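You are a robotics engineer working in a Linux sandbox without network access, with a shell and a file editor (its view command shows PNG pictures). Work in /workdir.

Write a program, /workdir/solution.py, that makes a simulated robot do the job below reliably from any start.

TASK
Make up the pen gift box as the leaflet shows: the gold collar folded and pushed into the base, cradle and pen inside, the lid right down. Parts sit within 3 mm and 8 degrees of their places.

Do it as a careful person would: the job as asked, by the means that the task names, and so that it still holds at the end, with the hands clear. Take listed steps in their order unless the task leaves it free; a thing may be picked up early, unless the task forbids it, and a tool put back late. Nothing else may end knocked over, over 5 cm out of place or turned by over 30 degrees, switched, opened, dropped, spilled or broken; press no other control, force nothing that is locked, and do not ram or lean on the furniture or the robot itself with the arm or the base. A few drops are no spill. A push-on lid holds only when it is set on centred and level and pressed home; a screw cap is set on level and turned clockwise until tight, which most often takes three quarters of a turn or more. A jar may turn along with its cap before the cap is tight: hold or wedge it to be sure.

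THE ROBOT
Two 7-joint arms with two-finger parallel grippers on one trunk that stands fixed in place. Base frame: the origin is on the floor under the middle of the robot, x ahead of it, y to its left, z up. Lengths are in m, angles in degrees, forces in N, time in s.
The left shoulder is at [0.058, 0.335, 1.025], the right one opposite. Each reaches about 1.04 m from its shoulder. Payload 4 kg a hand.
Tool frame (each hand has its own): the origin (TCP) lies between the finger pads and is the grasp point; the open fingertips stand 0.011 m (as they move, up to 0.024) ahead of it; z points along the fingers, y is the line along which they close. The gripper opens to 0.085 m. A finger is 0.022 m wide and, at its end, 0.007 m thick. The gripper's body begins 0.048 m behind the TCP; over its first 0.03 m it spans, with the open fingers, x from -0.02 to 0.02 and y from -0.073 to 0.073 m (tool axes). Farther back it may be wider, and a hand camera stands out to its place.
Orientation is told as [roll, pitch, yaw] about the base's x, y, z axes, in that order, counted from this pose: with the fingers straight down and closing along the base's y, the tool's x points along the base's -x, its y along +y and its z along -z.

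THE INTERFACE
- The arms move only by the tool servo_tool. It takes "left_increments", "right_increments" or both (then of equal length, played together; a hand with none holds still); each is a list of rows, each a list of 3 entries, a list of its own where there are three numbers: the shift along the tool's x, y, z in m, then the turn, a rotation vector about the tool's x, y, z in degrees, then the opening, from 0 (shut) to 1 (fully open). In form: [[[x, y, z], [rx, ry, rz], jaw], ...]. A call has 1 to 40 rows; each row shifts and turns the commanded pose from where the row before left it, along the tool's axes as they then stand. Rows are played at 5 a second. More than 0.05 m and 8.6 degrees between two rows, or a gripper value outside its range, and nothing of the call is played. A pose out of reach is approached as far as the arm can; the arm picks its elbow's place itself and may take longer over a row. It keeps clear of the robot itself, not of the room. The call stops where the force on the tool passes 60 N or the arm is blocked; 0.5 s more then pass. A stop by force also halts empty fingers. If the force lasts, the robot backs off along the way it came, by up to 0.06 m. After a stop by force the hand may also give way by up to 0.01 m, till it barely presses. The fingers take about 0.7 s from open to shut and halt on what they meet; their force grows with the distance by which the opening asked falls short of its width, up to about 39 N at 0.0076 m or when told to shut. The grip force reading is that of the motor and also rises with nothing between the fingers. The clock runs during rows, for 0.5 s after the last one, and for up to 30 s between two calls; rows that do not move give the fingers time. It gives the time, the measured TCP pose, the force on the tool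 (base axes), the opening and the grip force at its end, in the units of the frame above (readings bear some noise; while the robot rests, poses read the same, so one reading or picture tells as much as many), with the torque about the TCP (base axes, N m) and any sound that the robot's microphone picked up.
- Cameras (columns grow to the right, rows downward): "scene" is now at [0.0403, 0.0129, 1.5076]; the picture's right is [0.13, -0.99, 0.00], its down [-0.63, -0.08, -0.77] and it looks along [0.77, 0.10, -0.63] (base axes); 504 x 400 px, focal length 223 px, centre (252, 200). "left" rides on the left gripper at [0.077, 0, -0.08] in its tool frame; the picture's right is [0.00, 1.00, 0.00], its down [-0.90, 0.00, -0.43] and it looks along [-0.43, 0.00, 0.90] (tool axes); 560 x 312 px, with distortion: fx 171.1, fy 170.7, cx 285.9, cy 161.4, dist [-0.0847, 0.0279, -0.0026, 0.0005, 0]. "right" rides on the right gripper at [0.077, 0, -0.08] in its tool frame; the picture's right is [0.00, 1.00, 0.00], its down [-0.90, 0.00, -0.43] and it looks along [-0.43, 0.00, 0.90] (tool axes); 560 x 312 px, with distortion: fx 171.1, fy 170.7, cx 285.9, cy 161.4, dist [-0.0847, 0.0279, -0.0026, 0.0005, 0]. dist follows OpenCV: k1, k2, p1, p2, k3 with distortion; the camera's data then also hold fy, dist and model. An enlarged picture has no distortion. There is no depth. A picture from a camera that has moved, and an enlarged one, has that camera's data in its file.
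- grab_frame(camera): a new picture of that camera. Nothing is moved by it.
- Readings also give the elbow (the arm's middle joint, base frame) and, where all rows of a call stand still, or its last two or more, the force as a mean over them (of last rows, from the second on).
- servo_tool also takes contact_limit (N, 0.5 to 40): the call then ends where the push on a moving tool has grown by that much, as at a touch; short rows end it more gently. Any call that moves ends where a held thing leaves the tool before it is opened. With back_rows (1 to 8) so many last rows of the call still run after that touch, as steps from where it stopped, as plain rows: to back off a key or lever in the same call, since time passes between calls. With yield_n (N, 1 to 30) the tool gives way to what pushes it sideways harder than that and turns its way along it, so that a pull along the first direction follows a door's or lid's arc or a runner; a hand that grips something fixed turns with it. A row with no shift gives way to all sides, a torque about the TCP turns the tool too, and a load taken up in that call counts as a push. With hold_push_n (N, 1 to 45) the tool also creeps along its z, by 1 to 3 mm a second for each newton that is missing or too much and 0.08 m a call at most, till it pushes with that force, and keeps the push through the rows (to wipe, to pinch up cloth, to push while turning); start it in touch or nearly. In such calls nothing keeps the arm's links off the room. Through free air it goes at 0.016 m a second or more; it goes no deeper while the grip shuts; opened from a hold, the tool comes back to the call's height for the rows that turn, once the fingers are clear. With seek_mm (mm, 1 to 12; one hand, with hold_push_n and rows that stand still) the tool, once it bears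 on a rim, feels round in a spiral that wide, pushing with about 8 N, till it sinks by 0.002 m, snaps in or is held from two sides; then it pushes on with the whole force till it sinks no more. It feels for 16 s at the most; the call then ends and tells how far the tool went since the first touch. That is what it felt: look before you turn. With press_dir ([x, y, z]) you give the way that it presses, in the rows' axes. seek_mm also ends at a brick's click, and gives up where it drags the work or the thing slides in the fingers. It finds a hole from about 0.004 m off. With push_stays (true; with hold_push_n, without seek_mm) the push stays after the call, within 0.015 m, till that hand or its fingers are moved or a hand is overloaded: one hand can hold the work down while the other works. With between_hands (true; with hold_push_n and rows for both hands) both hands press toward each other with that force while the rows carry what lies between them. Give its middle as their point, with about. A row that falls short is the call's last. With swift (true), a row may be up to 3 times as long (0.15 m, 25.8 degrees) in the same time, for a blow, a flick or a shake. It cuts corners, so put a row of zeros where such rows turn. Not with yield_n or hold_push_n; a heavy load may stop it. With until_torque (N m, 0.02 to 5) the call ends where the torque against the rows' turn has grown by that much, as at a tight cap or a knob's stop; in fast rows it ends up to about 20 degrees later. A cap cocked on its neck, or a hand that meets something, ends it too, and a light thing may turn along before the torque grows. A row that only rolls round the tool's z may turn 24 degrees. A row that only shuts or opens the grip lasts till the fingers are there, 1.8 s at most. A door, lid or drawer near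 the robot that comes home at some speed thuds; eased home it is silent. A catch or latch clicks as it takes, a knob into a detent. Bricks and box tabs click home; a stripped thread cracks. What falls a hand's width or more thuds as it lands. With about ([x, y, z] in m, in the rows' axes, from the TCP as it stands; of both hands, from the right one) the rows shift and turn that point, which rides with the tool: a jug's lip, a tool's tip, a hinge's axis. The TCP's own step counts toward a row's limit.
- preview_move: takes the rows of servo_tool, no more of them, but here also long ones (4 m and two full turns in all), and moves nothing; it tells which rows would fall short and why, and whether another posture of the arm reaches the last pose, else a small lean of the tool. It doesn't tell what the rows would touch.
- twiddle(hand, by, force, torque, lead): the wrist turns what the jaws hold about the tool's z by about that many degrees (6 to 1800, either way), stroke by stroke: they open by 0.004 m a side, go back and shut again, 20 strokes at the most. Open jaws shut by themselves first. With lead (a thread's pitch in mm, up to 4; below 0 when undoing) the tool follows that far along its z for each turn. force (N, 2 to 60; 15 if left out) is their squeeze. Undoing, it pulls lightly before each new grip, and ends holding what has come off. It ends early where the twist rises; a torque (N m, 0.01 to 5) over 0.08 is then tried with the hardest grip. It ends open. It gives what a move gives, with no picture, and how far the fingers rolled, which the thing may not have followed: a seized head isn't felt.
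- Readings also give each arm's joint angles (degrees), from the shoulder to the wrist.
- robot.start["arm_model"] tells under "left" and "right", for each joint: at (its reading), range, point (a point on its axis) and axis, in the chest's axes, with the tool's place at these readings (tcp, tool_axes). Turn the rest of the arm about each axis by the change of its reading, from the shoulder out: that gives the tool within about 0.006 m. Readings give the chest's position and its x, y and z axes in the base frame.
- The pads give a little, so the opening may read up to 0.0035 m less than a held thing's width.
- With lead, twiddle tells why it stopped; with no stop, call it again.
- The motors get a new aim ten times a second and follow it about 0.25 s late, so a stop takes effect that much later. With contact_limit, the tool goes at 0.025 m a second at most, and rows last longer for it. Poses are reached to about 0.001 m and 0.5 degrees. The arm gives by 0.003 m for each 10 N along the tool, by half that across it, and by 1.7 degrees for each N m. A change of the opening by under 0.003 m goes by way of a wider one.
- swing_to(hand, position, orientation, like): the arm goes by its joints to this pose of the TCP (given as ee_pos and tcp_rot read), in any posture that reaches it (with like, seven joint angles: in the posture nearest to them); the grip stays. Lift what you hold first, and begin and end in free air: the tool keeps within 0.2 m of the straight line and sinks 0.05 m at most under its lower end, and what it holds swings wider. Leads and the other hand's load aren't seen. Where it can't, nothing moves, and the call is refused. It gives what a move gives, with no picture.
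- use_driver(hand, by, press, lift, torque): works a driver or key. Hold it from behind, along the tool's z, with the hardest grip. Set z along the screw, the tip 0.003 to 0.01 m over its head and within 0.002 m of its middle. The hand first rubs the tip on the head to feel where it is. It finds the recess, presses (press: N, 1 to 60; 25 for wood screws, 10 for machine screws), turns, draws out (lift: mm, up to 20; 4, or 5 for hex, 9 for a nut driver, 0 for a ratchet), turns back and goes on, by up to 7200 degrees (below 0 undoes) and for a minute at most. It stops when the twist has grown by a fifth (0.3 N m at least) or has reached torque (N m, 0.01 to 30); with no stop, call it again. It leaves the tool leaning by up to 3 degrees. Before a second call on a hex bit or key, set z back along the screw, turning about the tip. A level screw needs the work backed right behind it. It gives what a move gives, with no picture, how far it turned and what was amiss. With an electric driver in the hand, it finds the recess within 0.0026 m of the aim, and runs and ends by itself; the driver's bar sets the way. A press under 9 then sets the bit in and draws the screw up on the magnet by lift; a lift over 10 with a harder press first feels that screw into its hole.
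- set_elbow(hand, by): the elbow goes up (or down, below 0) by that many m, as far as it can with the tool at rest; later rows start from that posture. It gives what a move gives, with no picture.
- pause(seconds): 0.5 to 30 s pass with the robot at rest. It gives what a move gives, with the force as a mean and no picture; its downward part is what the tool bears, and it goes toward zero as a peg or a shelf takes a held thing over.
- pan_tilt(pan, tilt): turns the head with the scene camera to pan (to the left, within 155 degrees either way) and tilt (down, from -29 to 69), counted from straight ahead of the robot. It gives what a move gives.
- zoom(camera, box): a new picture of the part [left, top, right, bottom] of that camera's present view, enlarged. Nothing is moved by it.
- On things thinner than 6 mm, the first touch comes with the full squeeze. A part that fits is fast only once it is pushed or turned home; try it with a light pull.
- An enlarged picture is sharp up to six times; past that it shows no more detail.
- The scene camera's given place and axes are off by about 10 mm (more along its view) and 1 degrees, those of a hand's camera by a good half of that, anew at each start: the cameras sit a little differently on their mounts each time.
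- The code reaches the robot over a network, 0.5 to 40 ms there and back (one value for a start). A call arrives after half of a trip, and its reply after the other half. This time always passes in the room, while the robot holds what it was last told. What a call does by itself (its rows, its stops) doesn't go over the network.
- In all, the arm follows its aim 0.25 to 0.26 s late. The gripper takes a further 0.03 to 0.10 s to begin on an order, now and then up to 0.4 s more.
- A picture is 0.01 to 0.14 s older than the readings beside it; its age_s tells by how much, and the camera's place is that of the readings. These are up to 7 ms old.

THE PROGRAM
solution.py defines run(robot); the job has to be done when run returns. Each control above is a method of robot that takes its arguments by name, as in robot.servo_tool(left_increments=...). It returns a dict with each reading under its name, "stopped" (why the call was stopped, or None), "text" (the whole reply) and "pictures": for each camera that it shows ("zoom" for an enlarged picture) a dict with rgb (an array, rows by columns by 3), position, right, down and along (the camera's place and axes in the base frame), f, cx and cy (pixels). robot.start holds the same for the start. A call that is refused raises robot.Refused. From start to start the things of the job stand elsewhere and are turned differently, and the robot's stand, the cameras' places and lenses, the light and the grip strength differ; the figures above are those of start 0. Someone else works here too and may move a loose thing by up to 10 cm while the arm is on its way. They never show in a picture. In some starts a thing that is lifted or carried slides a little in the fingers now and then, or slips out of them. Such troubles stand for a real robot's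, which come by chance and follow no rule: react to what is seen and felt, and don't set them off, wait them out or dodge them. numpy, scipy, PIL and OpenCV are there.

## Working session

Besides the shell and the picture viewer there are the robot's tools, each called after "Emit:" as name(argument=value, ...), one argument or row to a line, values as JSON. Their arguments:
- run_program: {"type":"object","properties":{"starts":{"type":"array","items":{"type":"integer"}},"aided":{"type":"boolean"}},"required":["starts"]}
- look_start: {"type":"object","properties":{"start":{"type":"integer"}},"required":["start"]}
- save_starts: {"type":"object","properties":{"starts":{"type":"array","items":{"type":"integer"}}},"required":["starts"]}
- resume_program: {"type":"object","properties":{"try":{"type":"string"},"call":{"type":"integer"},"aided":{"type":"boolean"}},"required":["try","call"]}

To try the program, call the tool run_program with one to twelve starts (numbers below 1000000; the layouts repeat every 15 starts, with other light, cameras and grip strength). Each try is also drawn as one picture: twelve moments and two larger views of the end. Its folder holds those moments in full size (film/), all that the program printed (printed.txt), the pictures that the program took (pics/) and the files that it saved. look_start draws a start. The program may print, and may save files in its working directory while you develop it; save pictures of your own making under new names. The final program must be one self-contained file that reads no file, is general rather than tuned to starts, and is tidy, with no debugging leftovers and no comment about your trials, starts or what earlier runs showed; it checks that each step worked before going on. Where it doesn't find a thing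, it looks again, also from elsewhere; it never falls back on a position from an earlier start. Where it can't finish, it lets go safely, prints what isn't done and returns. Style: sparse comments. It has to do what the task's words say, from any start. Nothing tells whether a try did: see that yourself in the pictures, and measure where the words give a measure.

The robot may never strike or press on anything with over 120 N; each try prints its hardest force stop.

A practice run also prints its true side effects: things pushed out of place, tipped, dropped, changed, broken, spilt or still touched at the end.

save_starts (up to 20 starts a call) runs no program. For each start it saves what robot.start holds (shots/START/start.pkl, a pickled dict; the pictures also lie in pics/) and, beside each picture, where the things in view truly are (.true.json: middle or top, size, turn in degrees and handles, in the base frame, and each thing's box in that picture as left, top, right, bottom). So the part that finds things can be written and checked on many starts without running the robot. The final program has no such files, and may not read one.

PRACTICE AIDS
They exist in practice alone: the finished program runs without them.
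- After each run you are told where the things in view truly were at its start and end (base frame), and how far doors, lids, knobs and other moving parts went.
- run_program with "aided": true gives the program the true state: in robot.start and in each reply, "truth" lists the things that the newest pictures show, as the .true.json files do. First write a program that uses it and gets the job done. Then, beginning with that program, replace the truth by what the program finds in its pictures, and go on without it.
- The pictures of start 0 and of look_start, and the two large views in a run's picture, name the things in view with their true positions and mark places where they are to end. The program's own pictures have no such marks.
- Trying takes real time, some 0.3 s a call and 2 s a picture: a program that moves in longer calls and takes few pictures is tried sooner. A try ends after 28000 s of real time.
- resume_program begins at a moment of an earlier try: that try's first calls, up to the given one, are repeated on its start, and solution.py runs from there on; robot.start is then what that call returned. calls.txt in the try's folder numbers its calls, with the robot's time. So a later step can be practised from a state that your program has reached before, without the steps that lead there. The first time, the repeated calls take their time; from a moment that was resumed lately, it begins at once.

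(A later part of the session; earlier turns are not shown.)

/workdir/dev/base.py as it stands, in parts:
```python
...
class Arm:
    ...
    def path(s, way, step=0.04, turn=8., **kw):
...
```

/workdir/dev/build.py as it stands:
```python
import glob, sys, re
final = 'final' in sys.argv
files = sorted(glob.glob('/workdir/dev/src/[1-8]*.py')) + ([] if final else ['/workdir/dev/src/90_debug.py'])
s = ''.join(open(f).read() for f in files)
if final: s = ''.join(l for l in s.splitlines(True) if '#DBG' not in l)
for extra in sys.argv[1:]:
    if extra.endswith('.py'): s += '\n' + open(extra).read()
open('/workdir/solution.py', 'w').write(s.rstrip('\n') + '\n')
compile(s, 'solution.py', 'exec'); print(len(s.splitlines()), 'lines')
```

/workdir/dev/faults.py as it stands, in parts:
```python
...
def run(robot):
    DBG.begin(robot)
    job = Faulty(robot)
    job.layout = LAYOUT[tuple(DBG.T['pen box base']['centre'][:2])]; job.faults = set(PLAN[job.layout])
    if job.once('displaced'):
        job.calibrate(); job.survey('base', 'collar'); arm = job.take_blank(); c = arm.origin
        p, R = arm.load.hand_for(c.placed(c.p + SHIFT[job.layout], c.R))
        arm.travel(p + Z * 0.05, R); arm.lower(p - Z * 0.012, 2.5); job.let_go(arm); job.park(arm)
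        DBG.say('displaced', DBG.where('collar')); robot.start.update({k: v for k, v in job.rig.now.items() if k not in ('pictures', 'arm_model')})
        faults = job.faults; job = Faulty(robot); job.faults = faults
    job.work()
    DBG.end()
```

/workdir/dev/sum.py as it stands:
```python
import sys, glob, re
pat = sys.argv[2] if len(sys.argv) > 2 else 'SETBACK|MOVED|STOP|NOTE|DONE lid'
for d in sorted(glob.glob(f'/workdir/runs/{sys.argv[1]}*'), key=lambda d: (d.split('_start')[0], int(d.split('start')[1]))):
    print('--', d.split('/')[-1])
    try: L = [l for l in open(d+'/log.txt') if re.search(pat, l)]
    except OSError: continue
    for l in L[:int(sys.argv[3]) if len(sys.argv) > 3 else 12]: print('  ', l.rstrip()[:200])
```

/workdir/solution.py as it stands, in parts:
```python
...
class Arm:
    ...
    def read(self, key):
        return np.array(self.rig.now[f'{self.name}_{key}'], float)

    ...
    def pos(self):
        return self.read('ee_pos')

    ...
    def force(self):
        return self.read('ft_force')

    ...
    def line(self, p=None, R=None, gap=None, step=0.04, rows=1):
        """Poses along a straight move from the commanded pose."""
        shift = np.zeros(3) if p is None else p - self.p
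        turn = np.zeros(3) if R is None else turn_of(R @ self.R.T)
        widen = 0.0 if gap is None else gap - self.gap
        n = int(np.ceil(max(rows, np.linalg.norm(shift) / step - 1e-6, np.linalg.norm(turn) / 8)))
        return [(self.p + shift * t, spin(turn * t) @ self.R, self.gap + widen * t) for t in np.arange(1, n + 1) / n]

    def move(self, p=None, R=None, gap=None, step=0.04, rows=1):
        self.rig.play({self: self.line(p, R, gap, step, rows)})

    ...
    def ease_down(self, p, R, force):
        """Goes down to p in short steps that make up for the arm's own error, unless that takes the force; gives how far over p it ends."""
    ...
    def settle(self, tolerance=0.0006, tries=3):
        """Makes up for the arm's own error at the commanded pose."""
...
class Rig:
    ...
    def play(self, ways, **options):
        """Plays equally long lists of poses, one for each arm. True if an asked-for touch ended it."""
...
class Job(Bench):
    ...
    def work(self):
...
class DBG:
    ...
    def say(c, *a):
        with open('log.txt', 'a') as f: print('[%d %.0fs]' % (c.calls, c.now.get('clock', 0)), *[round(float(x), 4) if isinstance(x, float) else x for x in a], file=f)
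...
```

```bash
cd /workdir && python3 - <<'E'
import sys
sys.path.insert(0,'/workdir')
from dev.ed import F
with F('60') as f:
    f.rep("""        if part.match < 0.55 or part.lean > 1.5 or np.hypot(along, across) > 0.0026 or (name == 'pen' and abs(along) > 0.002):
""", """        rides_up = name == 'pen' and (abs(along) > 0.002 or part.lean > 1)
        if part.match < 0.55 or part.lean > 1.5 or np.hypot(along, across) > 0.0026 or rides_up:
""")
    f.rep("""        p = arm.p  #DBG
        arm.settle(0.0005)
""", """        p = arm.p  #DBG
        arm.settle(0.001)
""")
    f.rep("for force in (7.5, 7.5, 7.5, 7.5, 11, 14):", "for force in (9, 9, 9, 9, 12, 15):")
    f.rep("""            if arm.ease_down(p + Z * 0.007, R, force) < 0.003:
                return p, R
            arm.move(rows=3)
            touch = (arm.pos + np.cross(Z, arm.read('torque')) / max(arm.force[2], 5.0) - box.p) @ box.R[:, 1]
            DBG.say('LANDED', (arm.pos - p) * 1e3, arm.force, touch * 1e3)  #DBG
            arm.move(arm.p + Z * np.clip(arm.force[2] - 2, 0, 8) * 0.0005)
            DBG.say('relieved', (arm.pos - p) * 1e3, arm.force)  #DBG
            if arm.pos[2] - p[2] < 0.01:
                return p, R
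            arm.move(np.r_[arm.p[:2], p[2] + 0.025], step=0.008)
""", """            arm.ease_down(p + Z * 0.007, R, force)
            arm.move(rows=3)
            if arm.pos[2] - p[2] < 0.009:
                if not DBG.race(arm, p):  #DBG
                 return p, R  #DBG
            if False:  #DBG
                return p, R
            touch = (arm.pos + np.cross(Z, arm.read('torque')) / max(arm.force[2], 5.0) - box.p) @ box.R[:, 1]
            DBG.say('LANDED', (arm.pos - p) * 1e3, arm.force, touch * 1e3)  #DBG
            # The lid may yet slip on as the push is eased; it then goes down a second time without a touch.
            arm.move(np.r_[arm.p[:2], p[2] + 0.015], step=0.008)
            self.rig.play({arm: arm.line(arm.p - Z * 0.009, step=0.0015)}, contact_limit=2)
            DBG.say('relieved', (arm.pos - p) * 1e3, arm.force)  #DBG
            if arm.pos[2] - p[2] < 0.009:
                return p, R
            arm.move(np.r_[arm.p[:2], p[2] + 0.025], step=0.008)
""")
with F('90') as f:
    f.rep("""    @classmethod
    def step(c, name)""", """    races = 0
    @classmethod
    def race(c, arm, p):
        if c.races:
            c.races -= 1; c.say('FAULT race'); arm.move(arm.p - Z * 0.003, rows=2); return True
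    @classmethod
    def step(c, name)""")
E
python3 - <<'E'
p='/workdir/dev/faults.py'
s=open(p).read()
s=s.replace("    job.work()\n","    DBG.races = int('race' in job.faults)\n    job.work()\n")
open(p,'w').write(s)
E
cat > dev/plan.py <<'E'
S = 'stay'
PLAN = {0: ['race', ('pen', 2.5, 0, 0)], 1: [('lid', 0, -2, 0, S)], 2: ['race', ('pen', 4, 0, 0)], 3: [('lid', 0, -2.3, 0, S)], 4: [('lid', 2.3, 0, 0, S)], 5: ['race', ('pen', -2.2, 0, 0)],
        6: [('lid', 0, 0, 1.3, S)], 7: [('lid', 2, 2, 0, S)], 8: ['race'], 9: [('lid', 0, 1.7, 0, S)], 10: [('lid', 0, -1.7, 0, S)], 11: [('lid', 2, -2, 0, S)], 12: [('lid', 0, 2.3, 0, S)], 13: ['race'], 14: [('lid', -2, -2, 0, S)]}
E
python3 dev/build.py dev/faults.py dev/plan.py; grep -n -A28 "def start_lid" solution.py
```

```text
1991 lines
1707:    def start_lid(self, arm):
1708-        """Sets the lid on gently, and aims anew where its rim lands on the collar's edge; gives the tool pose with it right down."""
1709-        aside = 0.0
1710-        for force in (9, 9, 9, 9, 12, 15):
1711-            p, R = self.hover(arm)
1712-            held, box = arm.load, self.things['box']
1713-            self.check_load(arm)
1714-            DBG.say('last look', (arm.load.p - held.p) * 1e3)  #DBG
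1715-            if np.linalg.norm(arm.load.p - held.p) > 0.002:
1716-                continue
1717-            p = p + box.R[:, 1] * aside
1718-            arm.ease_down(p + Z * 0.007, R, force)
1719-            arm.move(rows=3)
1720-            if arm.pos[2] - p[2] < 0.009:
1721-                if not DBG.race(arm, p):  #DBG
1722-                 return p, R  #DBG
1723-            if False:  #DBG
1724-                return p, R
1725-            touch = (arm.pos + np.cross(Z, arm.read('torque')) / max(arm.force[2], 5.0) - box.p) @ box.R[:, 1]
1726-            DBG.say('LANDED', (arm.pos - p) * 1e3, arm.force, touch * 1e3)  #DBG
1727-            # The lid may yet slip on as the push is eased; it then goes down a second time without a touch.
1728-            arm.move(np.r_[arm.p[:2], p[2] + 0.015], step=0.008)
1729-            self.rig.play({arm: arm.line(arm.p - Z * 0.009, step=0.0015)}, contact_limit=2)
1730-            DBG.say('relieved', (arm.pos - p) * 1e3, arm.force)  #DBG
1731-            if arm.pos[2] - p[2] < 0.009:
1732-                return p, R
1733-            arm.move(np.r_[arm.p[:2], p[2] + 0.025], step=0.008)
1734-            if abs(touch) > 0.015:
1735-                aside += np.copysign(0.001, touch)
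```

Emit:
run_program(
  starts=[180,181,182,183,184,185,186,187,188,189,191,192],
  aided=true,
)

```text
start 180: the program ran to its end; ended at 540 s after 426 calls; force stops 0; side effects: none; picture: runs/064_start180/film.png
truly, at the start (base frame, m): pen box base middle [0.802, 0.118, 0.752], turned 177.0 degrees; gold card collar middle [0.627, 0.102, 0.753], turned -102.0 degrees; velvet pen cradle middle [0.744, 0.383, 0.751], turned 143.0 degrees; lacquer pen middle [0.565, -0.086, 0.746], turned 129.0 degrees; pen box lid middle [0.849, -0.25, 0.75], turned 36.0 degrees; gold card collar front wall middle [0.586, 0.111, 0.753], turned to -0.0 degrees (shut 90.0, open 0.0); gold card collar left wall middle [0.648, 0.198, 0.753], turned to -0.0 degrees (shut 90.0, open 0.0); pen rest middle [0.65, -0.2, 0.745], turned -90.0 degrees; gold card collar back wall middle [0.668, 0.093, 0.753], turned to -0.0 degrees (shut 90.0, open 0.0); gold card collar right wall middle [0.605, 0.006, 0.753], turned to -0.0 degrees (shut 90.0, open 0.0)
truly, at the end (base frame, m): pen box base middle [0.71, -0.015, 0.752], turned 90.0 degrees; gold card collar middle [0.71, -0.014, 0.744], turned -90.0 degrees; velvet pen cradle middle [0.711, -0.015, 0.755], turned 90.0 degrees; lacquer pen middle [0.711, -0.013, 0.767], turned 90.0 degrees; pen box lid middle [0.71, -0.015, 0.774], turned 90.0 degrees; pen rest middle [0.65, -0.2, 0.745], turned -90.0 degrees
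truly, parts that move: gold card collar front wall turns from 90 (shut) to 0 (open) degrees: -0 at the start, -0 to 90 on the way, 88.3 at the end; gold card collar left wall turns from 90 (shut) to 0 (open) degrees: -0 at the start, -4.7 to 91.2 on the way, 90.5 at the end; gold card collar back wall turns from 90 (shut) to 0 (open) degrees: -0 at the start, -0.4 to 90 on the way, 89.6 at the end; gold card collar right wall turns from 90 (shut) to 0 (open) degrees: -0 at the start, -3.7 to 100.9 on the way, 87.8 at the end
lid: stopped in row 7 (right hand): the held thing left the tool; the commanded pose is now the measured one
The gift box is made up.

start 181: the program ran to its end; ended at 496 s after 401 calls; force stops 0; side effects: none; picture: runs/064_start181/film.png
truly, at the start (base frame, m): pen box base middle [0.817, 0.106, 0.752], turned 122.0 degrees; gold card collar middle [0.658, 0.16, 0.753], turned -80.0 degrees; velvet pen cradle middle [0.771, 0.315, 0.751], turned -175.0 degrees; lacquer pen middle [0.764, -0.237, 0.746], turned -12.0 degrees; pen box lid middle [0.715, -0.032, 0.75], turned 177.0 degrees; gold card collar front wall middle [0.617, 0.153, 0.753], turned to -0.0 degrees (shut 90.0, open 0.0); gold card collar left wall middle [0.641, 0.258, 0.753], turned to -0.0 degrees (shut 90.0, open 0.0); gold card collar back wall middle [0.699, 0.168, 0.753], turned to -0.0 degrees (shut 90.0, open 0.0); pen rest middle [0.65, -0.2, 0.745], turned -90.0 degrees; gold card collar right wall middle [0.675, 0.063, 0.753], turned to -0.0 degrees (shut 90.0, open 0.0)
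truly, at the end (base frame, m): pen box base middle [0.565, -0.074, 0.752], turned 89.0 degrees; gold card collar middle [0.564, -0.075, 0.744], turned -91.0 degrees; velvet pen cradle middle [0.565, -0.074, 0.755], turned 89.0 degrees; lacquer pen middle [0.565, -0.074, 0.767], turned 89.0 degrees; pen box lid middle [0.565, -0.074, 0.774], turned 89.0 degrees; gold card collar right wall middle [0.564, -0.157, 0.76], turned to 90.9 degrees (shut 90.0, open 0.0); pen rest middle [0.65, -0.2, 0.745], turned -90.0 degrees
truly, parts that move: gold card collar front wall turns from 90 (shut) to 0 (open) degrees: -0 at the start, -0 to 89.9 on the way, 89.8 at the end; gold card collar left wall turns from 90 (shut) to 0 (open) degrees: -0 at the start, -3.9 to 100.4 on the way, 87.5 at the end; gold card collar back wall turns from 90 (shut) to 0 (open) degrees: -0 at the start, -0 to 88.7 on the way, 88.2 at the end; gold card collar right wall turns from 90 (shut) to 0 (open) degrees: -0 at the start, -4.9 to 91.4 on the way, 90.9 at the end
The gift box is made up.

start 182: the program ran to its end; ended at 602 s after 452 calls; force stops 0; side effects: none; picture: runs/064_start182/film.png
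truly, at the start (base frame, m): pen box base middle [0.856, 0.149, 0.752], turned 171.0 degrees; gold card collar middle [0.664, 0.11, 0.753], turned -88.0 degrees; velvet pen cradle middle [0.762, 0.315, 0.751], turned -126.0 degrees; lacquer pen middle [0.657, -0.12, 0.746], turned -118.0 degrees; pen box lid middle [0.848, -0.008, 0.75], turned 45.0 degrees; pen rest middle [0.7, -0.15, 0.745], turned -90.0 degrees; gold card collar left wall middle [0.661, 0.209, 0.753], turned to -0.0 degrees (shut 90.0, open 0.0); gold card collar front wall middle [0.623, 0.109, 0.753], turned to -0.0 degrees (shut 90.0, open 0.0); gold card collar right wall middle [0.668, 0.012, 0.753], turned to -0.0 degrees (shut 90.0, open 0.0); gold card collar back wall middle [0.706, 0.112, 0.753], turned to -0.0 degrees (shut 90.0, open 0.0)
truly, at the end (base frame, m): pen box base middle [0.61, -0.015, 0.752], turned 90.0 degrees; gold card collar middle [0.61, -0.015, 0.744], turned -90.0 degrees; velvet pen cradle middle [0.609, -0.015, 0.755], turned 90.0 degrees; lacquer pen middle [0.609, -0.014, 0.767], turned -90.0 degrees; pen box lid middle [0.61, -0.015, 0.774], turned 90.0 degrees
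truly, parts that move: gold card collar left wall turns from 90 (shut) to 0 (open) degrees: -0 at the start, -3.7 to 101 on the way, 89.5 at the end; gold card collar front wall turns from 90 (shut) to 0 (open) degrees: -0 at the start, -0 to 88.5 on the way, 88.4 at the end; gold card collar right wall turns from 90 (shut) to 0 (open) degrees: -0 at the start, -4.8 to 88.7 on the way, 88.7 at the end; gold card collar back wall turns from 90 (shut) to 0 (open) degrees: -0 at the start, -0.6 to 90.3 on the way, 89.5 at the end
pen: the pen is not in its place
The gift box is made up.

start 183: the program ran to its end; ended at 478 s after 375 calls; force stops 0; side effects: none; picture: runs/064_start183/film.png
truly, at the start (base frame, m): pen box base middle [0.832, 0.013, 0.752], turned 120.0 degrees; gold card collar middle [0.684, -0.04, 0.753], turned -106.0 degrees; velvet pen cradle middle [0.768, 0.297, 0.751], turned 122.0 degrees; lacquer pen middle [0.568, -0.2, 0.751], turned -85.0 degrees; pen box lid middle [0.787, -0.297, 0.75], turned 130.0 degrees; pen rest middle [0.568, -0.2, 0.745], turned -85.0 degrees; gold card collar right wall middle [0.656, -0.135, 0.753], turned to -0.0 degrees (shut 90.0, open 0.0); gold card collar front wall middle [0.644, -0.028, 0.753], turned to -0.0 degrees (shut 90.0, open 0.0); gold card collar back wall middle [0.724, -0.052, 0.753], turned to -0.0 degrees (shut 90.0, open 0.0)
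truly, at the end (base frame, m): pen box base middle [0.587, 0.046, 0.752], turned 75.0 degrees; gold card collar middle [0.587, 0.047, 0.744], turned -105.0 degrees; velvet pen cradle middle [0.587, 0.046, 0.755], turned 75.0 degrees; lacquer pen middle [0.587, 0.046, 0.767], turned -105.0 degrees; pen box lid middle [0.587, 0.046, 0.774], turned -105.0 degrees; pen rest middle [0.572, -0.2, 0.745], turned -84.0 degrees
truly, parts that move: gold card collar right wall turns from 90 (shut) to 0 (open) degrees: -0 at the start, -3.7 to 97 on the way, 87.7 at the end; gold card collar front wall turns from 90 (shut) to 0 (open) degrees: -0 at the start, -0 to 91.5 on the way, 89.8 at the end; gold card collar back wall turns from 90 (shut) to 0 (open) degrees: -0 at the start, -0.5 to 88.6 on the way, 88.2 at the end; gold card collar left wall turns from 90 (shut) to 0 (open) degrees: -0 at the start, -4.8 to 91.5 on the way, 90.6 at the end
The gift box is made up.

start 184: the program ran to its end; ended at 654 s after 515 calls; force stops 0; side effects: none; picture: runs/064_start184/film.png
truly, at the start (base frame, m): pen box base middle [0.816, 0.15, 0.752], turned -13.0 degrees; gold card collar middle [0.65, 0.148, 0.753], turned -86.0 degrees; velvet pen cradle middle [0.737, 0.35, 0.751], turned -135.0 degrees; lacquer pen middle [0.628, -0.245, 0.746], turned -38.0 degrees; pen box lid middle [0.781, -0.044, 0.75], turned 50.0 degrees; pen rest middle [0.63, -0.132, 0.745], turned -104.0 degrees; gold card collar front wall middle [0.608, 0.144, 0.753], turned to -0.0 degrees (shut 90.0, open 0.0); gold card collar left wall middle [0.642, 0.246, 0.753], turned to -0.0 degrees (shut 90.0, open 0.0); gold card collar right wall middle [0.657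, 0.049, 0.753], turned to -0.0 degrees (shut 90.0, open 0.0); gold card collar back wall middle [0.691, 0.151, 0.753], turned to -0.0 degrees (shut 90.0, open 0.0)
truly, at the end (base frame, m): pen box base middle [0.564, -0.029, 0.752], turned -91.0 degrees; gold card collar middle [0.564, -0.028, 0.744], turned -91.0 degrees; velvet pen cradle middle [0.563, -0.027, 0.755], turned 89.0 degrees; lacquer pen middle [0.563, -0.027, 0.767], turned 89.0 degrees; pen box lid middle [0.564, -0.025, 0.774], turned 89.0 degrees
truly, parts that move: gold card collar front wall turns from 90 (shut) to 0 (open) degrees: -0 at the start, -0 to 91.3 on the way, 89.1 at the end; gold card collar left wall turns from 90 (shut) to 0 (open) degrees: -0 at the start, -3.7 to 97.2 on the way, 90.6 at the end; gold card collar right wall turns from 90 (shut) to 0 (open) degrees: -0 at the start, -4.2 to 96 on the way, 85.6 at the end; gold card collar back wall turns from 90 (shut) to 0 (open) degrees: -0 at the start, -0 to 90.1 on the way, 88.9 at the end
lid: the lid is not right down
lid: the lid is not centred
lid: the lid is not centred
lid: the lid is not centred
lid: the lid is not centred
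lid: the lid is not centred
lid: the lid is not centred
lid: the lid is not centred
Not done: lid

start 185: the program ran to its end; ended at 585 s after 433 calls; force stops 0; side effects: none; picture: runs/064_start185/film.png
truly, at the start (base frame, m): pen box base middle [0.812, 0.073, 0.752], turned -173.0 degrees; gold card collar middle [0.641, 0.072, 0.753], turned -89.0 degrees; velvet pen cradle middle [0.723, 0.323, 0.751], turned -127.0 degrees; lacquer pen middle [0.542, -0.189, 0.746], turned 88.0 degrees; pen box lid middle [0.835, -0.244, 0.75], turned 94.0 degrees; gold card collar left wall middle [0.64, 0.171, 0.753], turned to -0.0 degrees (shut 90.0, open 0.0); gold card collar front wall middle [0.599, 0.072, 0.753], turned to -0.0 degrees (shut 90.0, open 0.0); gold card collar back wall middle [0.683, 0.073, 0.753], turned to -0.0 degrees (shut 90.0, open 0.0); pen rest middle [0.618, -0.127, 0.745], turned -78.0 degrees; gold card collar right wall middle [0.642, -0.026, 0.753], turned to -0.0 degrees (shut 90.0, open 0.0)
truly, at the end (base frame, m): pen box base middle [0.593, 0.286, 0.752], turned 75.0 degrees; gold card collar middle [0.593, 0.287, 0.744], turned -105.0 degrees; velvet pen cradle middle [0.593, 0.287, 0.755], turned 75.0 degrees; lacquer pen middle [0.593, 0.286, 0.767], turned 75.0 degrees; pen box lid middle [0.592, 0.285, 0.774], turned 75.0 degrees; gold card collar left wall middle [0.614, 0.365, 0.76], turned to 93.0 degrees (shut 90.0, open 0.0); gold card collar front wall middle [0.568, 0.293, 0.76], turned to 88.5 degrees (shut 90.0, open 0.0); gold card collar back wall middle [0.618, 0.28, 0.76], turned to 89.5 degrees (shut 90.0, open 0.0); gold card collar right wall middle [0.572, 0.206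, 0.76], turned to 86.5 degrees (shut 90.0, open 0.0)
truly, parts that move: gold card collar left wall turns from 90 (shut) to 0 (open) degrees: -0 at the start, -4.5 to 93.7 on the way, 93 at the end; gold card collar front wall turns from 90 (shut) to 0 (open) degrees: -0 at the start, -0 to 88.8 on the way, 88.5 at the end; gold card collar back wall turns from 90 (shut) to 0 (open) degrees: -0 at the start, -0.2 to 89.7 on the way, 89.5 at the end; gold card collar right wall turns from 90 (shut) to 0 (open) degrees: -0 at the start, -3.8 to 100.2 on the way, 86.5 at the end
pen: the pen is not in its place
The gift box is made up.

start 186: the program ran to its end; ended at 585 s after 445 calls; force stops 0; side effects: none; picture: runs/064_start186/film.png
truly, at the start (base frame, m): pen box base middle [0.826, 0.268, 0.752], turned -91.0 degrees; gold card collar middle [0.607, 0.186, 0.753], turned -80.0 degrees; velvet pen cradle middle [0.702, 0.377, 0.751], turned -85.0 degrees; lacquer pen middle [0.584, -0.06, 0.746], turned -105.0 degrees; pen box lid middle [0.726, 0.076, 0.75], turned -84.0 degrees; gold card collar left wall middle [0.59, 0.284, 0.753], turned to -0.0 degrees (shut 90.0, open 0.0); gold card collar front wall middle [0.565, 0.179, 0.753], turned to -0.0 degrees (shut 90.0, open 0.0); gold card collar back wall middle [0.648, 0.194, 0.753], turned to -0.0 degrees (shut 90.0, open 0.0); gold card collar right wall middle [0.623, 0.089, 0.753], turned to -0.0 degrees (shut 90.0, open 0.0)
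truly, at the end (base frame, m): pen box base middle [0.584, -0.24, 0.752], turned -88.0 degrees; gold card collar middle [0.585, -0.241, 0.744], turned -88.0 degrees; velvet pen cradle middle [0.585, -0.24, 0.755], turned 92.0 degrees; lacquer pen middle [0.585, -0.24, 0.767], turned -88.0 degrees; pen box lid middle [0.584, -0.239, 0.774], turned -88.0 degrees; gold card collar right wall middle [0.588, -0.322, 0.76], turned to 92.0 degrees (shut 90.0, open 0.0); gold card collar front wall middle [0.559, -0.242, 0.76], turned to 88.6 degrees (shut 90.0, open 0.0); gold card collar back wall middle [0.61, -0.24, 0.76], turned to 89.4 degrees (shut 90.0, open 0.0); wooden block middle [0.607, 0.186, 0.746], turned -80.0 degrees; gold card collar left wall middle [0.581, -0.157, 0.76], turned to 86.8 degrees (shut 90.0, open 0.0)
truly, parts that move: gold card collar left wall turns from 90 (shut) to 0 (open) degrees: -0 at the start, -3.8 to 100.7 on the way, 86.8 at the end; gold card collar front wall turns from 90 (shut) to 0 (open) degrees: -0 at the start, -0 to 88.7 on the way, 88.6 at the end; gold card collar back wall turns from 90 (shut) to 0 (open) degrees: -0 at the start, -0 to 90.1 on the way, 89.4 at the end; gold card collar right wall turns from 90 (shut) to 0 (open) degrees: -0 at the start, -4.2 to 92.9 on the way, 92 at the end
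collar: something lies where the base was to go
cradle: stopped in row 3 (left hand): the held thing left the tool; the commanded pose is now the measured one
cradle: stopped in row 3 (left hand): the held thing left the tool; the commanded pose is now the measured one
The gift box is made up.

start 187: the program ran to its end; ended at 522 s after 419 calls; force stops 0; side effects: none; picture: runs/064_start187/film.png
truly, at the start (base frame, m): pen box base middle [0.783, 0.039, 0.752], turned -86.0 degrees; gold card collar middle [0.637, -0.064, 0.753], turned -80.0 degrees; velvet pen cradle middle [0.756, 0.229, 0.751], turned -119.0 degrees; lacquer pen middle [0.594, -0.321, 0.749], turned -17.0 degrees; pen box lid middle [0.843, -0.19, 0.75], turned -99.0 degrees; gold card collar left wall middle [0.62, 0.033, 0.753], turned to -0.0 degrees (shut 90.0, open 0.0); pen rest middle [0.634, -0.32, 0.745], turned -82.0 degrees; gold card collar right wall middle [0.655, -0.161, 0.753], turned to -0.0 degrees (shut 90.0, open 0.0); gold card collar front wall middle [0.596, -0.071, 0.753], turned to -0.0 degrees (shut 90.0, open 0.0); gold card collar back wall middle [0.679, -0.056, 0.753], turned to -0.0 degrees (shut 90.0, open 0.0)
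truly, at the end (base frame, m): pen box base middle [0.586, 0.164, 0.752], turned -91.0 degrees; gold card collar middle [0.587, 0.163, 0.744], turned -91.0 degrees; velvet pen cradle middle [0.587, 0.163, 0.755], turned 90.0 degrees; lacquer pen middle [0.587, 0.163, 0.767], turned 90.0 degrees; pen box lid middle [0.586, 0.164, 0.774], turned -91.0 degrees; pen rest middle [0.634, -0.32, 0.745], turned -82.0 degrees; gold card collar left wall middle [0.588, 0.246, 0.76], turned to 88.4 degrees (shut 90.0, open 0.0); gold card collar front wall middle [0.561, 0.163, 0.76], turned to 88.6 degrees (shut 90.0, open 0.0); gold card collar back wall middle [0.612, 0.163, 0.76], turned to 89.4 degrees (shut 90.0, open 0.0)
truly, parts that move: gold card collar left wall turns from 90 (shut) to 0 (open) degrees: -0 at the start, -3.6 to 100 on the way, 88.4 at the end; gold card collar right wall turns from 90 (shut) to 0 (open) degrees: -0 at the start, -4.8 to 90.9 on the way, 89.7 at the end; gold card collar front wall turns from 90 (shut) to 0 (open) degrees: -0 at the start, -0 to 90.7 on the way, 88.6 at the end; gold card collar back wall turns from 90 (shut) to 0 (open) degrees: -0 at the start, -0 to 89.7 on the way, 89.4 at the end
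The gift box is made up.

start 188: the program ran to its end; ended at 522 s after 414 calls; force stops 0; side effects: none; picture: runs/064_start188/film.png
truly, at the start (base frame, m): pen box base middle [0.752, -0.098, 0.752], turned -95.0 degrees; gold card collar middle [0.636, -0.107, 0.753], turned -99.0 degrees; velvet pen cradle middle [0.67, 0.209, 0.751], turned -86.0 degrees; lacquer pen middle [0.71, -0.32, 0.746], turned 76.0 degrees; pen box lid middle [0.821, -0.39, 0.75], turned 94.0 degrees; gold card collar left wall middle [0.651, -0.009, 0.753], turned to -0.0 degrees (shut 90.0, open 0.0); gold card collar front wall middle [0.595, -0.101, 0.753], turned to -0.0 degrees (shut 90.0, open 0.0); gold card collar back wall middle [0.677, -0.113, 0.753], turned to -0.0 degrees (shut 90.0, open 0.0)
truly, at the end (base frame, m): pen box base middle [0.584, 0.105, 0.752], turned -90.0 degrees; gold card collar middle [0.584, 0.104, 0.744], turned -90.0 degrees; velvet pen cradle middle [0.584, 0.104, 0.755], turned -90.0 degrees; lacquer pen middle [0.584, 0.104, 0.767], turned 90.0 degrees; pen box lid middle [0.584, 0.105, 0.774], turned -90.0 degrees; pen rest middle [0.65, -0.3, 0.745], turned -90.0 degrees; gold card collar left wall middle [0.584, 0.187, 0.76], turned to 88.4 degrees (shut 90.0, open 0.0)
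truly, parts that move: gold card collar left wall turns from 90 (shut) to 0 (open) degrees: -0 at the start, -3.7 to 100.4 on the way, 88.4 at the end; gold card collar front wall turns from 90 (shut) to 0 (open) degrees: -0 at the start, -0 to 89.3 on the way, 88.7 at the end; gold card collar back wall turns from 90 (shut) to 0 (open) degrees: -0 at the start, -1.7 to 90.4 on the way, 89.3 at the end; gold card collar right wall turns from 90 (shut) to 0 (open) degrees: -0 at the start, -4.6 to 89.9 on the way, 89.8 at the end
The gift box is made up.

start 189: the program ran to its end; ended at 505 s after 386 calls; force stops 0; side effects: none; picture: runs/064_start189/film.png
truly, at the start (base frame, m): pen box base middle [0.82, -0.001, 0.752], turned 59.0 degrees; gold card collar middle [0.665, 0.096, 0.753], turned -103.0 degrees; velvet pen cradle middle [0.786, 0.313, 0.751], turned 30.0 degrees; lacquer pen middle [0.609, -0.125, 0.75], turned -170.0 degrees; pen box lid middle [0.781, -0.239, 0.75], turned 72.0 degrees; gold card collar front wall middle [0.624, 0.106, 0.753], turned to -0.0 degrees (shut 90.0, open 0.0); pen rest middle [0.635, -0.108, 0.745], turned -91.0 degrees; gold card collar left wall middle [0.688, 0.192, 0.753], turned to -0.0 degrees (shut 90.0, open 0.0); gold card collar back wall middle [0.706, 0.086, 0.753], turned to -0.0 degrees (shut 90.0, open 0.0); gold card collar right wall middle [0.642, 0.0, 0.753], turned to -0.0 degrees (shut 90.0, open 0.0)
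truly, at the end (base frame, m): pen box base middle [0.609, 0.255, 0.752], turned 59.0 degrees; gold card collar middle [0.61, 0.255, 0.744], turned -121.0 degrees; velvet pen cradle middle [0.609, 0.255, 0.755], turned -121.0 degrees; lacquer pen middle [0.609, 0.255, 0.767], turned 59.0 degrees; pen box lid middle [0.609, 0.255, 0.774], turned 59.0 degrees; gold card collar left wall middle [0.652, 0.326, 0.76], turned to 89.5 degrees (shut 90.0, open 0.0); gold card collar front wall middle [0.588, 0.268, 0.76], turned to 88.7 degrees (shut 90.0, open 0.0); gold card collar back wall middle [0.632, 0.242, 0.76], turned to 89.2 degrees (shut 90.0, open 0.0); gold card collar right wall middle [0.568, 0.184, 0.76], turned to 88.6 degrees (shut 90.0, open 0.0)
truly, parts that move: gold card collar front wall turns from 90 (shut) to 0 (open) degrees: -0 at the start, -0 to 88.9 on the way, 88.7 at the end; gold card collar left wall turns from 90 (shut) to 0 (open) degrees: -0 at the start, -4.9 to 90.6 on the way, 89.5 at the end; gold card collar back wall turns from 90 (shut) to 0 (open) degrees: -0 at the start, -0.9 to 90.1 on the way, 89.2 at the end; gold card collar right wall turns from 90 (shut) to 0 (open) degrees: -0 at the start, -3.7 to 97.2 on the way, 88.6 at the end
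lid: stopped in row 3 (right hand): the held thing left the tool; the commanded pose is now the measured one
The gift box is made up.

start 191: the program ran to its end; ended at 502 s after 394 calls; force stops 0; side effects: none; picture: runs/064_start191/film.png
truly, at the start (base frame, m): pen box base middle [0.81, 0.165, 0.752], turned 12.0 degrees; gold card collar middle [0.626, 0.116, 0.753], turned -110.0 degrees; velvet pen cradle middle [0.741, 0.269, 0.751], turned -179.0 degrees; lacquer pen middle [0.623, -0.018, 0.746], turned 10.0 degrees; pen box lid middle [0.759, -0.014, 0.75], turned 76.0 degrees; gold card collar left wall middle [0.659, 0.209, 0.753], turned to -0.0 degrees (shut 90.0, open 0.0); pen rest middle [0.65, -0.15, 0.745], turned -90.0 degrees; gold card collar front wall middle [0.587, 0.13, 0.753], turned to -0.0 degrees (shut 90.0, open 0.0); gold card collar right wall middle [0.593, 0.023, 0.753], turned to -0.0 degrees (shut 90.0, open 0.0); gold card collar back wall middle [0.665, 0.102, 0.753], turned to -0.0 degrees (shut 90.0, open 0.0)
truly, at the end (base frame, m): pen box base middle [0.586, -0.224, 0.752], turned -90.0 degrees; gold card collar middle [0.586, -0.225, 0.744], turned -90.0 degrees; velvet pen cradle middle [0.587, -0.224, 0.755], turned 90.0 degrees; lacquer pen middle [0.587, -0.224, 0.767], turned 90.0 degrees; pen box lid middle [0.586, -0.224, 0.774], turned 90.0 degrees; gold card collar right wall middle [0.586, -0.307, 0.76], turned to 89.6 degrees (shut 90.0, open 0.0); gold card collar front wall middle [0.56, -0.225, 0.76], turned to 88.5 degrees (shut 90.0, open 0.0); gold card collar back wall middle [0.611, -0.225, 0.76], turned to 89.5 degrees (shut 90.0, open 0.0)
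truly, parts that move: gold card collar left wall turns from 90 (shut) to 0 (open) degrees: -0 at the start, -4.1 to 88.9 on the way, 88.6 at the end; gold card collar front wall turns from 90 (shut) to 0 (open) degrees: -0 at the start, -0 to 89.6 on the way, 88.5 at the end; gold card collar right wall turns from 90 (shut) to 0 (open) degrees: -0 at the start, -3.6 to 101.5 on the way, 89.6 at the end; gold card collar back wall turns from 90 (shut) to 0 (open) degrees: -0 at the start, -1.2 to 90.1 on the way, 89.5 at the end
The gift box is made up.

start 192: the program ran to its end; ended at 524 s after 416 calls; force stops 0; side effects: none; picture: runs/064_start192/film.png
truly, at the start (base frame, m): pen box base middle [0.816, -0.023, 0.752], turned 159.0 degrees; gold card collar middle [0.604, 0.068, 0.753], turned -83.0 degrees; velvet pen cradle middle [0.82, 0.154, 0.751], turned -38.0 degrees; lacquer pen middle [0.592, -0.17, 0.749], turned 154.0 degrees; pen box lid middle [0.758, -0.244, 0.75], turned -67.0 degrees; gold card collar left wall middle [0.593, 0.166, 0.753], turned to -0.0 degrees (shut 90.0, open 0.0); gold card collar front wall middle [0.563, 0.063, 0.753], turned to -0.0 degrees (shut 90.0, open 0.0); pen rest middle [0.629, -0.181, 0.745], turned -102.0 degrees; gold card collar back wall middle [0.646, 0.073, 0.753], turned to -0.0 degrees (shut 90.0, open 0.0); gold card collar right wall middle [0.616, -0.03, 0.753], turned to -0.0 degrees (shut 90.0, open 0.0)
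truly, at the end (base frame, m): pen box base middle [0.699, -0.029, 0.752], turned 90.0 degrees; gold card collar middle [0.699, -0.029, 0.744], turned -90.0 degrees; velvet pen cradle middle [0.699, -0.028, 0.755], turned -90.0 degrees; lacquer pen middle [0.699, -0.027, 0.767], turned 90.0 degrees; pen box lid middle [0.699, -0.029, 0.774], turned 90.0 degrees; pen rest middle [0.629, -0.181, 0.745], turned -102.0 degrees
truly, parts that move: gold card collar left wall turns from 90 (shut) to 0 (open) degrees: -0 at the start, -3.6 to 95.1 on the way, 89.8 at the end; gold card collar front wall turns from 90 (shut) to 0 (open) degrees: -0 at the start, -0 to 90 on the way, 88.9 at the end; gold card collar back wall turns from 90 (shut) to 0 (open) degrees: -0 at the start, -0 to 90.2 on the way, 89.1 at the end; gold card collar right wall turns from 90 (shut) to 0 (open) degrees: -0 at the start, -4.8 to 90.1 on the way, 88.4 at the end
The gift box is made up.
```

```bash
cd /workdir && python3 dev/lidlog.py 064 | cut -c1-330; python3 dev/sum.py 064 'SETBACK|MOVED|STOP|NOTE' 10 | cut -c1-210
```

```text
064_start180 slide SETBACK(s now the measured one) 
   POISED [-1. -1. 46.] look [-0.55 -0.11 0.11] 3.6:3N 3.5:6N  race 
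   LANDED [-0.57 0.25 2.74] [-0.7 -0.5 -1. ] 4.3061 rel [-0.67 -0.05 6.64] [ 0.3 0.2 -1.3] PUSH 0.3 PRESS -0.6
064_start181 
   POISED [-1.  1. 46.] look [-0.31 0.21 -0.01] 4.6:3N 4.4:4N 4.0:8N 
   LANDED [ 0.53 -0.17 10.93] [-0.9 0.2 7.9] 33.9874 rel [ 0.03 0.33 11.33] [ 0.7 -0.2 0.6] 
   POISED [-1.  1. 46.] look [-0.15 0.03 0.11] 4.4:3N 4.2:6N 3.9:8N 3.1:9N 
   LANDED [ 0.41 -0.49 10.07] [-0.3 0.6 9. ] 26.8702 rel [-0.19 0.61 10.67] [0. 0.5 0.2] 
   POISED [ 0.  0. 47.] look [-0.16 0.16 -0.29] 2.9:4N 2.7:7N PUSH -0.0 PRESS -1.5
064_start182 
   POISED [ 0. -0. 46.] look [ 0.18 -0.05 -0.1 ] 3.2:6N 3.1:6N  race 
   LANDED [-0.71 0.07 -0.24] [-0.1 0.3 0.8] -5.7271 rel [-0.41 0.17 4.26] [-0.2 0.2 -1.8] PUSH -0.0 PRESS -0.8
064_start183 
   POISED [ 0.7  1.2 47. ] look [0.14 0.27 0.14] 4.8:3N 4.5:5N 4.5:9N 
   LANDED [ 0.39 0.21 11.45] [ 0. -0.8 7.4] 23.7715 rel [-0.31 0.11 11.85] [ 0.2 -0.8 -0.1] 
   POISED [ 0.7  1.2 45. ] look [0.28 0.3 0.08] 3.2:2N PUSH 0.5 PRESS -0.7
064_start184 
   POISED [ 1.  0. 47.] look [-0.1 -0.09 0.24] 4.9:2N 4.7:6N 4.0:10N 3.9:10N 8.3:5N 7.6:6N 5.8:7N 5.1:9N 5.0:12N 4.9:15N 4.8:18N 4.8:20N 4.6:19N 4.5:21N 4.5:19N 4.4:20N 4.4:22N 4.4:21N 4.3:26N PUSH 4.3 PRESS 4.1 SETBACK( lid is not right down) PRESS 2.1 SETBACK(the lid is not centred) PRESS -1.2 SETBACK(the lid is not centred) P
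064_start185 
   POISED [-0.3  1.  47. ] look [ 0.35 -0.16 0.44] 3.7:4N 3.6:4N 3.4:7N  race 
   LANDED [ 0.6 -0.53 -0.3 ] [1.1 0.3 0.5] 1.362 rel [0.4 0.37 4.6 ] [-0.2 0.7 -0.2] PUSH -0.2 PRESS -1.4
064_start186 
   POISED [-0. -0. 46.] look [-0.06 0.36 0.51] 5.0:2N 4.9:5N 4.8:6N 4.7:9N 
   LANDED [ 0.57 -0.97 11.67] [-1.2 0.4 7.2] 8.748 rel [ 0.07 -0.07 11.77] [-0.3 0.2 1.4] 
   POISED [ 1.  1. 46.] look [-0.17 0.14 0.53] 3.6:4N PUSH 0.5 PRESS -2.0
064_start187 
   POISED [-1. -0. 46.] look [-0.09 0.22 -0.2 ] 4.8:3N 4.7:6N 4.6:10N 
   LANDED [ 0.81 -0.78 11.58] [-1.8 0.1 9.4] -7.0272 rel [-0.19 0.12 12.18] [-0.4 0.4 0.4] 
   POISED [-1. -0. 46.] look [-0.06 0.2 0.01] 3.7:3N 3.3:4N PUSH 0.2 PRESS -1.6
064_start188 
   POISED [-1. -1. 47.] look [ 0.06 0.17 -0.06] 4.7:2N 4.5:7N 4.4:9N 
   LANDED [ 0.38 0.06 11.38] [0.2 1.1 7.8] 29.1584 rel [-0.32 -0.14 10.68] [0.1 0.3 0.8] 
   POISED [-0. -1. 46.] look [0.24 0.07 0.15] 3.4:6N 3.2:8N  race 
   LANDED [-0.29 0.3 1.09] [ 2. -0.1 0.9] -7.7964 rel [-0.89 1.3 6.09] [ 0.2 0. -0.5] PUSH 0.2 PRESS -0.6
064_start189 SETBACK(s now the measured one) 
   POISED [-0.9 -0.5 47. ] look [0.25 0.19 0.02] 4.1:2N PUSH -0.4 PRESS -1.2
064_start191 
   POISED [ 1. -1. 46.] look [0.09 0.06 0.31] 4.4:4N 4.3:7N 4.5:8N 
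   LANDED [ 0.7 0.36 11.52] [-2.1 -0.7 9.4] 5.5647 rel [ 0.4 -0.04 13.22] [-0.2 -0.8 0.7] 
   POISED [ 1.  1. 46.] look [-0.17 -0.07 -0.1 ] 3.1:3N 2.7:4N PUSH -0.0 PRESS -0.6
064_start192 
   POISED [ 0. -1. 47.] look [-0.12 0.11 0.29] 4.9:2N 4.6:5N 4.6:5N 4.6:6N 4.4:8N 4.6:12N 
   LANDED [ 1.27 1.45 11.54] [ 0.8 -0.7 11.3] -25.6785 rel [-1.63 0.85 9.34] [-0.5 0.3 1.3] 
   POISED [ 1.  1. 46.] look [ 0.06 -0.13 0.2 ] 4.6:3N 4.4:3N 4.3:6N 4.3:5N PUSH 0.3 PRESS -1.1
-- 064_start180
   [47 80s] MOVED pen box base [0.802, 0.118, 0.752] 177.0 -> [0.833, 0.054, 0.752] 176.0 tilt 0 hand 0.06 prepare>shift>approach>travel
   [48 81s] MOVED pen box base [0.833, 0.054, 0.752] 176.0 -> [0.842, 0.037, 0.752] 176.0 tilt 0 hand 0.09 approach>sight>picture>rest
   [187 262s] STOP stopped in row 5 (right hand): the held thing left the tool; the commanded pose is now the measured one _run_code>collar_step>press_collar>move
   [357 463s] STOP stopped in row 7 (right hand): the held thing left the tool; the commanded pose is now the measured one start_lid>hover>hover>travel
   [357 463s] SETBACK stopped in row 7 (right hand): the held thing left the tool; the commanded pose is now the measured one at work:1808 > lid_step:1972 > lid_step:1750 > insert_lid:1742 > start_lid:17
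   [403 511s] MOVED gold card collar [0.709, -0.014, 0.744] -90.0 -> [0.708, -0.013, 0.757] -90.0 tilt 0 hand 0.06 lid_step>insert_lid>start_lid>move
   [403 511s] MOVED velvet pen cradle [0.709, -0.014, 0.755] 90.0 -> [0.709, -0.014, 0.769] 90.0 tilt 0 hand 0.05 lid_step>insert_lid>start_lid>move
   [403 511s] MOVED lacquer pen [0.709, -0.012, 0.767] 90.0 -> [0.709, -0.012, 0.78] 90.0 tilt 3 hand 0.04 lid_step>insert_lid>start_lid>move
   [404 513s] MOVED gold card collar [0.708, -0.013, 0.757] -90.0 -> [0.708, -0.014, 0.747] -90.0 tilt 0 hand 0.04 lid_step>lid_step>insert_lid>start_lid
   [404 513s] MOVED velvet pen cradle [0.709, -0.014, 0.769] 90.0 -> [0.709, -0.015, 0.759] 90.0 tilt 0 hand 0.03 lid_step>lid_step>insert_lid>start_lid
-- 064_start181
   [150 218s] STOP stopped in row 1 (right hand): the held thing left the tool; the commanded pose is now the measured one collar_step>set_tray>set_tray>release_tray
   [175 248s] STOP stopped in row 4 (right hand): the held thing left the tool; the commanded pose is now the measured one _run_code>collar_step>press_collar>move
   [389 482s] STOP stopped in row 3 (right hand): the held thing left the tool; the commanded pose is now the measured one lid_step>lid_step>rise>move
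-- 064_start182
   [179 262s] STOP stopped in row 4 (right hand): the held thing left the tool; the commanded pose is now the measured one _run_code>collar_step>press_collar>move
   [329 445s] SETBACK the pen is not in its place at work:1808 > <lambda>:1800 > pack:1974 > pack:1653
   [382 529s] MOVED pen box lid [0.848, -0.008, 0.75] 45.0 -> [0.829, -0.072, 0.75] 46.0 tilt 0 hand 0.06 lid_step>fetch>approach>travel
   [425 569s] MOVED gold card collar [0.61, -0.014, 0.744] -90.0 -> [0.61, -0.014, 0.759] -90.0 tilt 0 hand 0.06 lid_step>insert_lid>start_lid>move
   [425 569s] MOVED velvet pen cradle [0.609, -0.014, 0.755] 90.0 -> [0.609, -0.014, 0.771] 90.0 tilt 0 hand 0.05 lid_step>insert_lid>start_lid>move
   [425 569s] MOVED lacquer pen [0.609, -0.013, 0.767] -90.0 -> [0.609, -0.013, 0.782] -90.0 tilt 11 hand 0.04 lid_step>insert_lid>start_lid>move
   [426 571s] MOVED gold card collar [0.61, -0.014, 0.759] -90.0 -> [0.61, -0.014, 0.748] -90.0 tilt 0 hand 0.04 lid_step>lid_step>insert_lid>start_lid
   [426 571s] MOVED velvet pen cradle [0.609, -0.014, 0.771] 90.0 -> [0.609, -0.013, 0.76] 90.0 tilt 0 hand 0.03 lid_step>lid_step>insert_lid>start_lid
   [426 571s] MOVED lacquer pen [0.609, -0.013, 0.782] -90.0 -> [0.609, -0.013, 0.771] -90.0 tilt 11 hand 0.02 lid_step>lid_step>insert_lid>start_lid
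   [441 589s] STOP stopped in row 3 (right hand): the held thing left the tool; the commanded pose is now the measured one lid_step>lid_step>rise>move
-- 064_start183
   [176 255s] STOP stopped in row 5 (left hand): the held thing left the tool; the commanded pose is now the measured one _run_code>collar_step>press_collar>move
   [270 364s] MOVED lacquer pen [0.584, 0.046, 0.775] -105.0 -> [0.584, 0.046, 0.767] -105.0 tilt 34 hand 0.02 pack>pack>insert_pen>move
   [364 466s] STOP stopped in row 3 (left hand): the held thing left the tool; the commanded pose is now the measured one lid_step>lid_step>rise>move
-- 064_start184
   [179 252s] STOP stopped in row 4 (right hand): the held thing left the tool; the commanded pose is now the measured one _run_code>collar_step>press_collar>move
   [354 446s] STOP stopped in row 3 (right hand): the held thing left the tool; the commanded pose is now the measured one lid_step>lid_step>rise>move
   [365 458s] SETBACK the lid is not right down at work:1808 > lid_step:1972 > lid_step:1761
   [376 472s] STOP stopped in row 3 (right hand): the held thing left the tool; the commanded pose is now the measured one lid_step>lid_step>rise>move
   [388 488s] SETBACK the lid is not centred at work:1808 > lid_step:1972 > lid_step:1763
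   [408 514s] SETBACK the lid is not centred at work:1808 > lid_step:1972 > lid_step:1763
   [428 541s] SETBACK the lid is not centred at work:1808 > lid_step:1972 > lid_step:1763
   [437 554s] STOP stopped in row 3 (right hand): the held thing left the tool; the commanded pose is now the measured one lid_step>lid_step>rise>move
   [449 569s] SETBACK the lid is not centred at work:1808 > lid_step:1972 > lid_step:1763
   [459 583s] STOP stopped in row 3 (right hand): the held thing left the tool; the commanded pose is now the measured one lid_step>lid_step>rise>move
-- 064_start185
   [180 267s] STOP stopped in row 4 (left hand): the held thing left the tool; the commanded pose is now the measured one _run_code>collar_step>press_collar>move
   [290 402s] SETBACK the pen is not in its place at work:1808 > <lambda>:1800 > pack:1974 > pack:1653
   [405 546s] MOVED gold card collar [0.593, 0.286, 0.744] -105.0 -> [0.592, 0.287, 0.758] -105.0 tilt 0 hand 0.06 lid_step>insert_lid>start_lid>move
   [405 546s] MOVED velvet pen cradle [0.593, 0.287, 0.755] 75.0 -> [0.592, 0.287, 0.769] 75.0 tilt 0 hand 0.05 lid_step>insert_lid>start_lid>move
   [405 546s] MOVED lacquer pen [0.593, 0.286, 0.767] 75.0 -> [0.592, 0.286, 0.781] 75.0 tilt 164 hand 0.04 lid_step>insert_lid>start_lid>move
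   [406 548s] MOVED gold card collar [0.592, 0.287, 0.758] -105.0 -> [0.593, 0.287, 0.749] -105.0 tilt 0 hand 0.04 lid_step>lid_step>insert_lid>start_lid
   [406 548s] MOVED velvet pen cradle [0.592, 0.287, 0.769] 75.0 -> [0.593, 0.287, 0.76] 75.0 tilt 0 hand 0.03 lid_step>lid_step>insert_lid>start_lid
   [406 548s] MOVED lacquer pen [0.592, 0.286, 0.781] 75.0 -> [0.592, 0.286, 0.772] 75.0 tilt 164 hand 0.01 lid_step>lid_step>insert_lid>start_lid
   [421 570s] STOP stopped in row 3 (left hand): the held thing left the tool; the commanded pose is now the measured one lid_step>lid_step>rise>move
-- 064_start186
   [62 103s] SETBACK something lies where the base was to go at work:1808 > collar_step:1630 > prepare:1290 > shift:1220 > put_down:1121
   [188 276s] STOP stopped in row 4 (right hand): the held thing left the tool; the commanded pose is now the measured one _run_code>collar_step>press_collar>move
   [214 310s] STOP stopped in row 3 (left hand): the held thing left the tool; the commanded pose is now the measured one fetch>take>take>move
   [214 310s] SETBACK stopped in row 3 (left hand): the held thing left the tool; the commanded pose is now the measured one at work:1808 > <lambda>:1799 > pack:1974 > pack:1652 > insert_cradle:1656 > fe
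   [232 336s] STOP stopped in row 3 (left hand): the held thing left the tool; the commanded pose is now the measured one fetch>take>take>move
   [232 336s] SETBACK stopped in row 3 (left hand): the held thing left the tool; the commanded pose is now the measured one at work:1808 > <lambda>:1799 > pack:1974 > pack:1652 > insert_cradle:1656 > fe
   [433 571s] STOP stopped in row 3 (right hand): the held thing left the tool; the commanded pose is now the measured one lid_step>lid_step>rise>move
-- 064_start187
   [177 248s] STOP stopped in row 4 (left hand): the held thing left the tool; the commanded pose is now the measured one _run_code>collar_step>press_collar>move
   [272 356s] MOVED lacquer pen [0.584, 0.165, 0.774] 89.0 -> [0.585, 0.165, 0.767] 90.0 tilt 124 hand 0.02 pack>pack>insert_pen>move
   [408 510s] STOP stopped in row 3 (left hand): the held thing left the tool; the commanded pose is now the measured one lid_step>lid_step>rise>move
-- 064_start188
   [179 258s] STOP stopped in row 4 (left hand): the held thing left the tool; the commanded pose is now the measured one _run_code>collar_step>press_collar>move
   [322 436s] MOVED pen box lid [0.736, -0.001, 0.75] -90.0 -> [0.741, -0.053, 0.75] -90.0 tilt 0 hand 0.06 lid_step>fetch>approach>travel
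   [323 437s] MOVED pen box lid [0.741, -0.053, 0.75] -90.0 -> [0.742, -0.06, 0.75] -90.0 tilt 0 hand 0.08 approach>sight>picture>rest
   [386 489s] MOVED gold card collar [0.583, 0.105, 0.744] -90.0 -> [0.583, 0.106, 0.758] -90.0 tilt 0 hand 0.06 lid_step>insert_lid>start_lid>move
   [386 489s] MOVED velvet pen cradle [0.584, 0.105, 0.755] -90.0 -> [0.584, 0.105, 0.769] -90.0 tilt 0 hand 0.05 lid_step>insert_lid>start_lid>move
   [386 489s] MOVED lacquer pen [0.584, 0.105, 0.767] 90.0 -> [0.584, 0.105, 0.781] 90.0 tilt 5 hand 0.04 lid_step>insert_lid>start_lid>move
   [387 491s] MOVED gold card collar [0.583, 0.106, 0.758] -90.0 -> [0.582, 0.106, 0.749] -90.0 tilt 0 hand 0.04 lid_step>lid_step>insert_lid>start_lid
   [387 491s] MOVED velvet pen cradle [0.584, 0.105, 0.769] -90.0 -> [0.583, 0.106, 0.76] -90.0 tilt 0 hand 0.03 lid_step>lid_step>insert_lid>start_lid
   [387 491s] MOVED lacquer pen [0.584, 0.105, 0.781] 90.0 -> [0.583, 0.106, 0.772] 90.0 tilt 6 hand 0.02 lid_step>lid_step>insert_lid>start_lid
   [403 510s] STOP stopped in row 3 (left hand): the held thing left the tool; the commanded pose is now the measured one lid_step>lid_step>rise>move
-- 064_start189
   [182 264s] STOP stopped in row 4 (left hand): the held thing left the tool; the commanded pose is now the measured one _run_code>collar_step>press_collar>move
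   [294 403s] MOVED pen box lid [0.781, -0.239, 0.75] 72.0 -> [0.792, -0.176, 0.75] 72.0 tilt 0 hand 0.06 lid_step>fetch>approach>travel
   [295 404s] MOVED pen box lid [0.792, -0.176, 0.75] 72.0 -> [0.797, -0.148, 0.75] 72.0 tilt 0 hand 0.09 approach>sight>picture>rest
   [309 419s] STOP stopped in row 3 (right hand): the held thing left the tool; the commanded pose is now the measured one fetch>take>take>move
   [309 419s] SETBACK stopped in row 3 (right hand): the held thing left the tool; the commanded pose is now the measured one at work:1808 > lid_step:1972 > lid_step:1750 > fetch:1313 > take:1968 > take:
   [374 492s] STOP stopped in row 3 (left hand): the held thing left the tool; the commanded pose is now the measured one lid_step>lid_step>rise>move
-- 064_start191
   [183 261s] STOP stopped in row 4 (right hand): the held thing left the tool; the commanded pose is now the measured one _run_code>collar_step>press_collar>move
   [382 489s] STOP stopped in row 3 (right hand): the held thing left the tool; the commanded pose is now the measured one lid_step>lid_step>rise>move
-- 064_start192
   [177 257s] STOP stopped in row 5 (right hand): the held thing left the tool; the commanded pose is now the measured one _run_code>collar_step>press_collar>move
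   [305 411s] MOVED lacquer pen [0.7, -0.03, 0.776] 90.0 -> [0.701, -0.03, 0.767] 90.0 tilt 11 hand 0.02 pack>pack>insert_pen>move
   [405 512s] STOP stopped in row 3 (right hand): the held thing left the tool; the commanded pose is now the measured one lid_step>lid_step>rise>move
```

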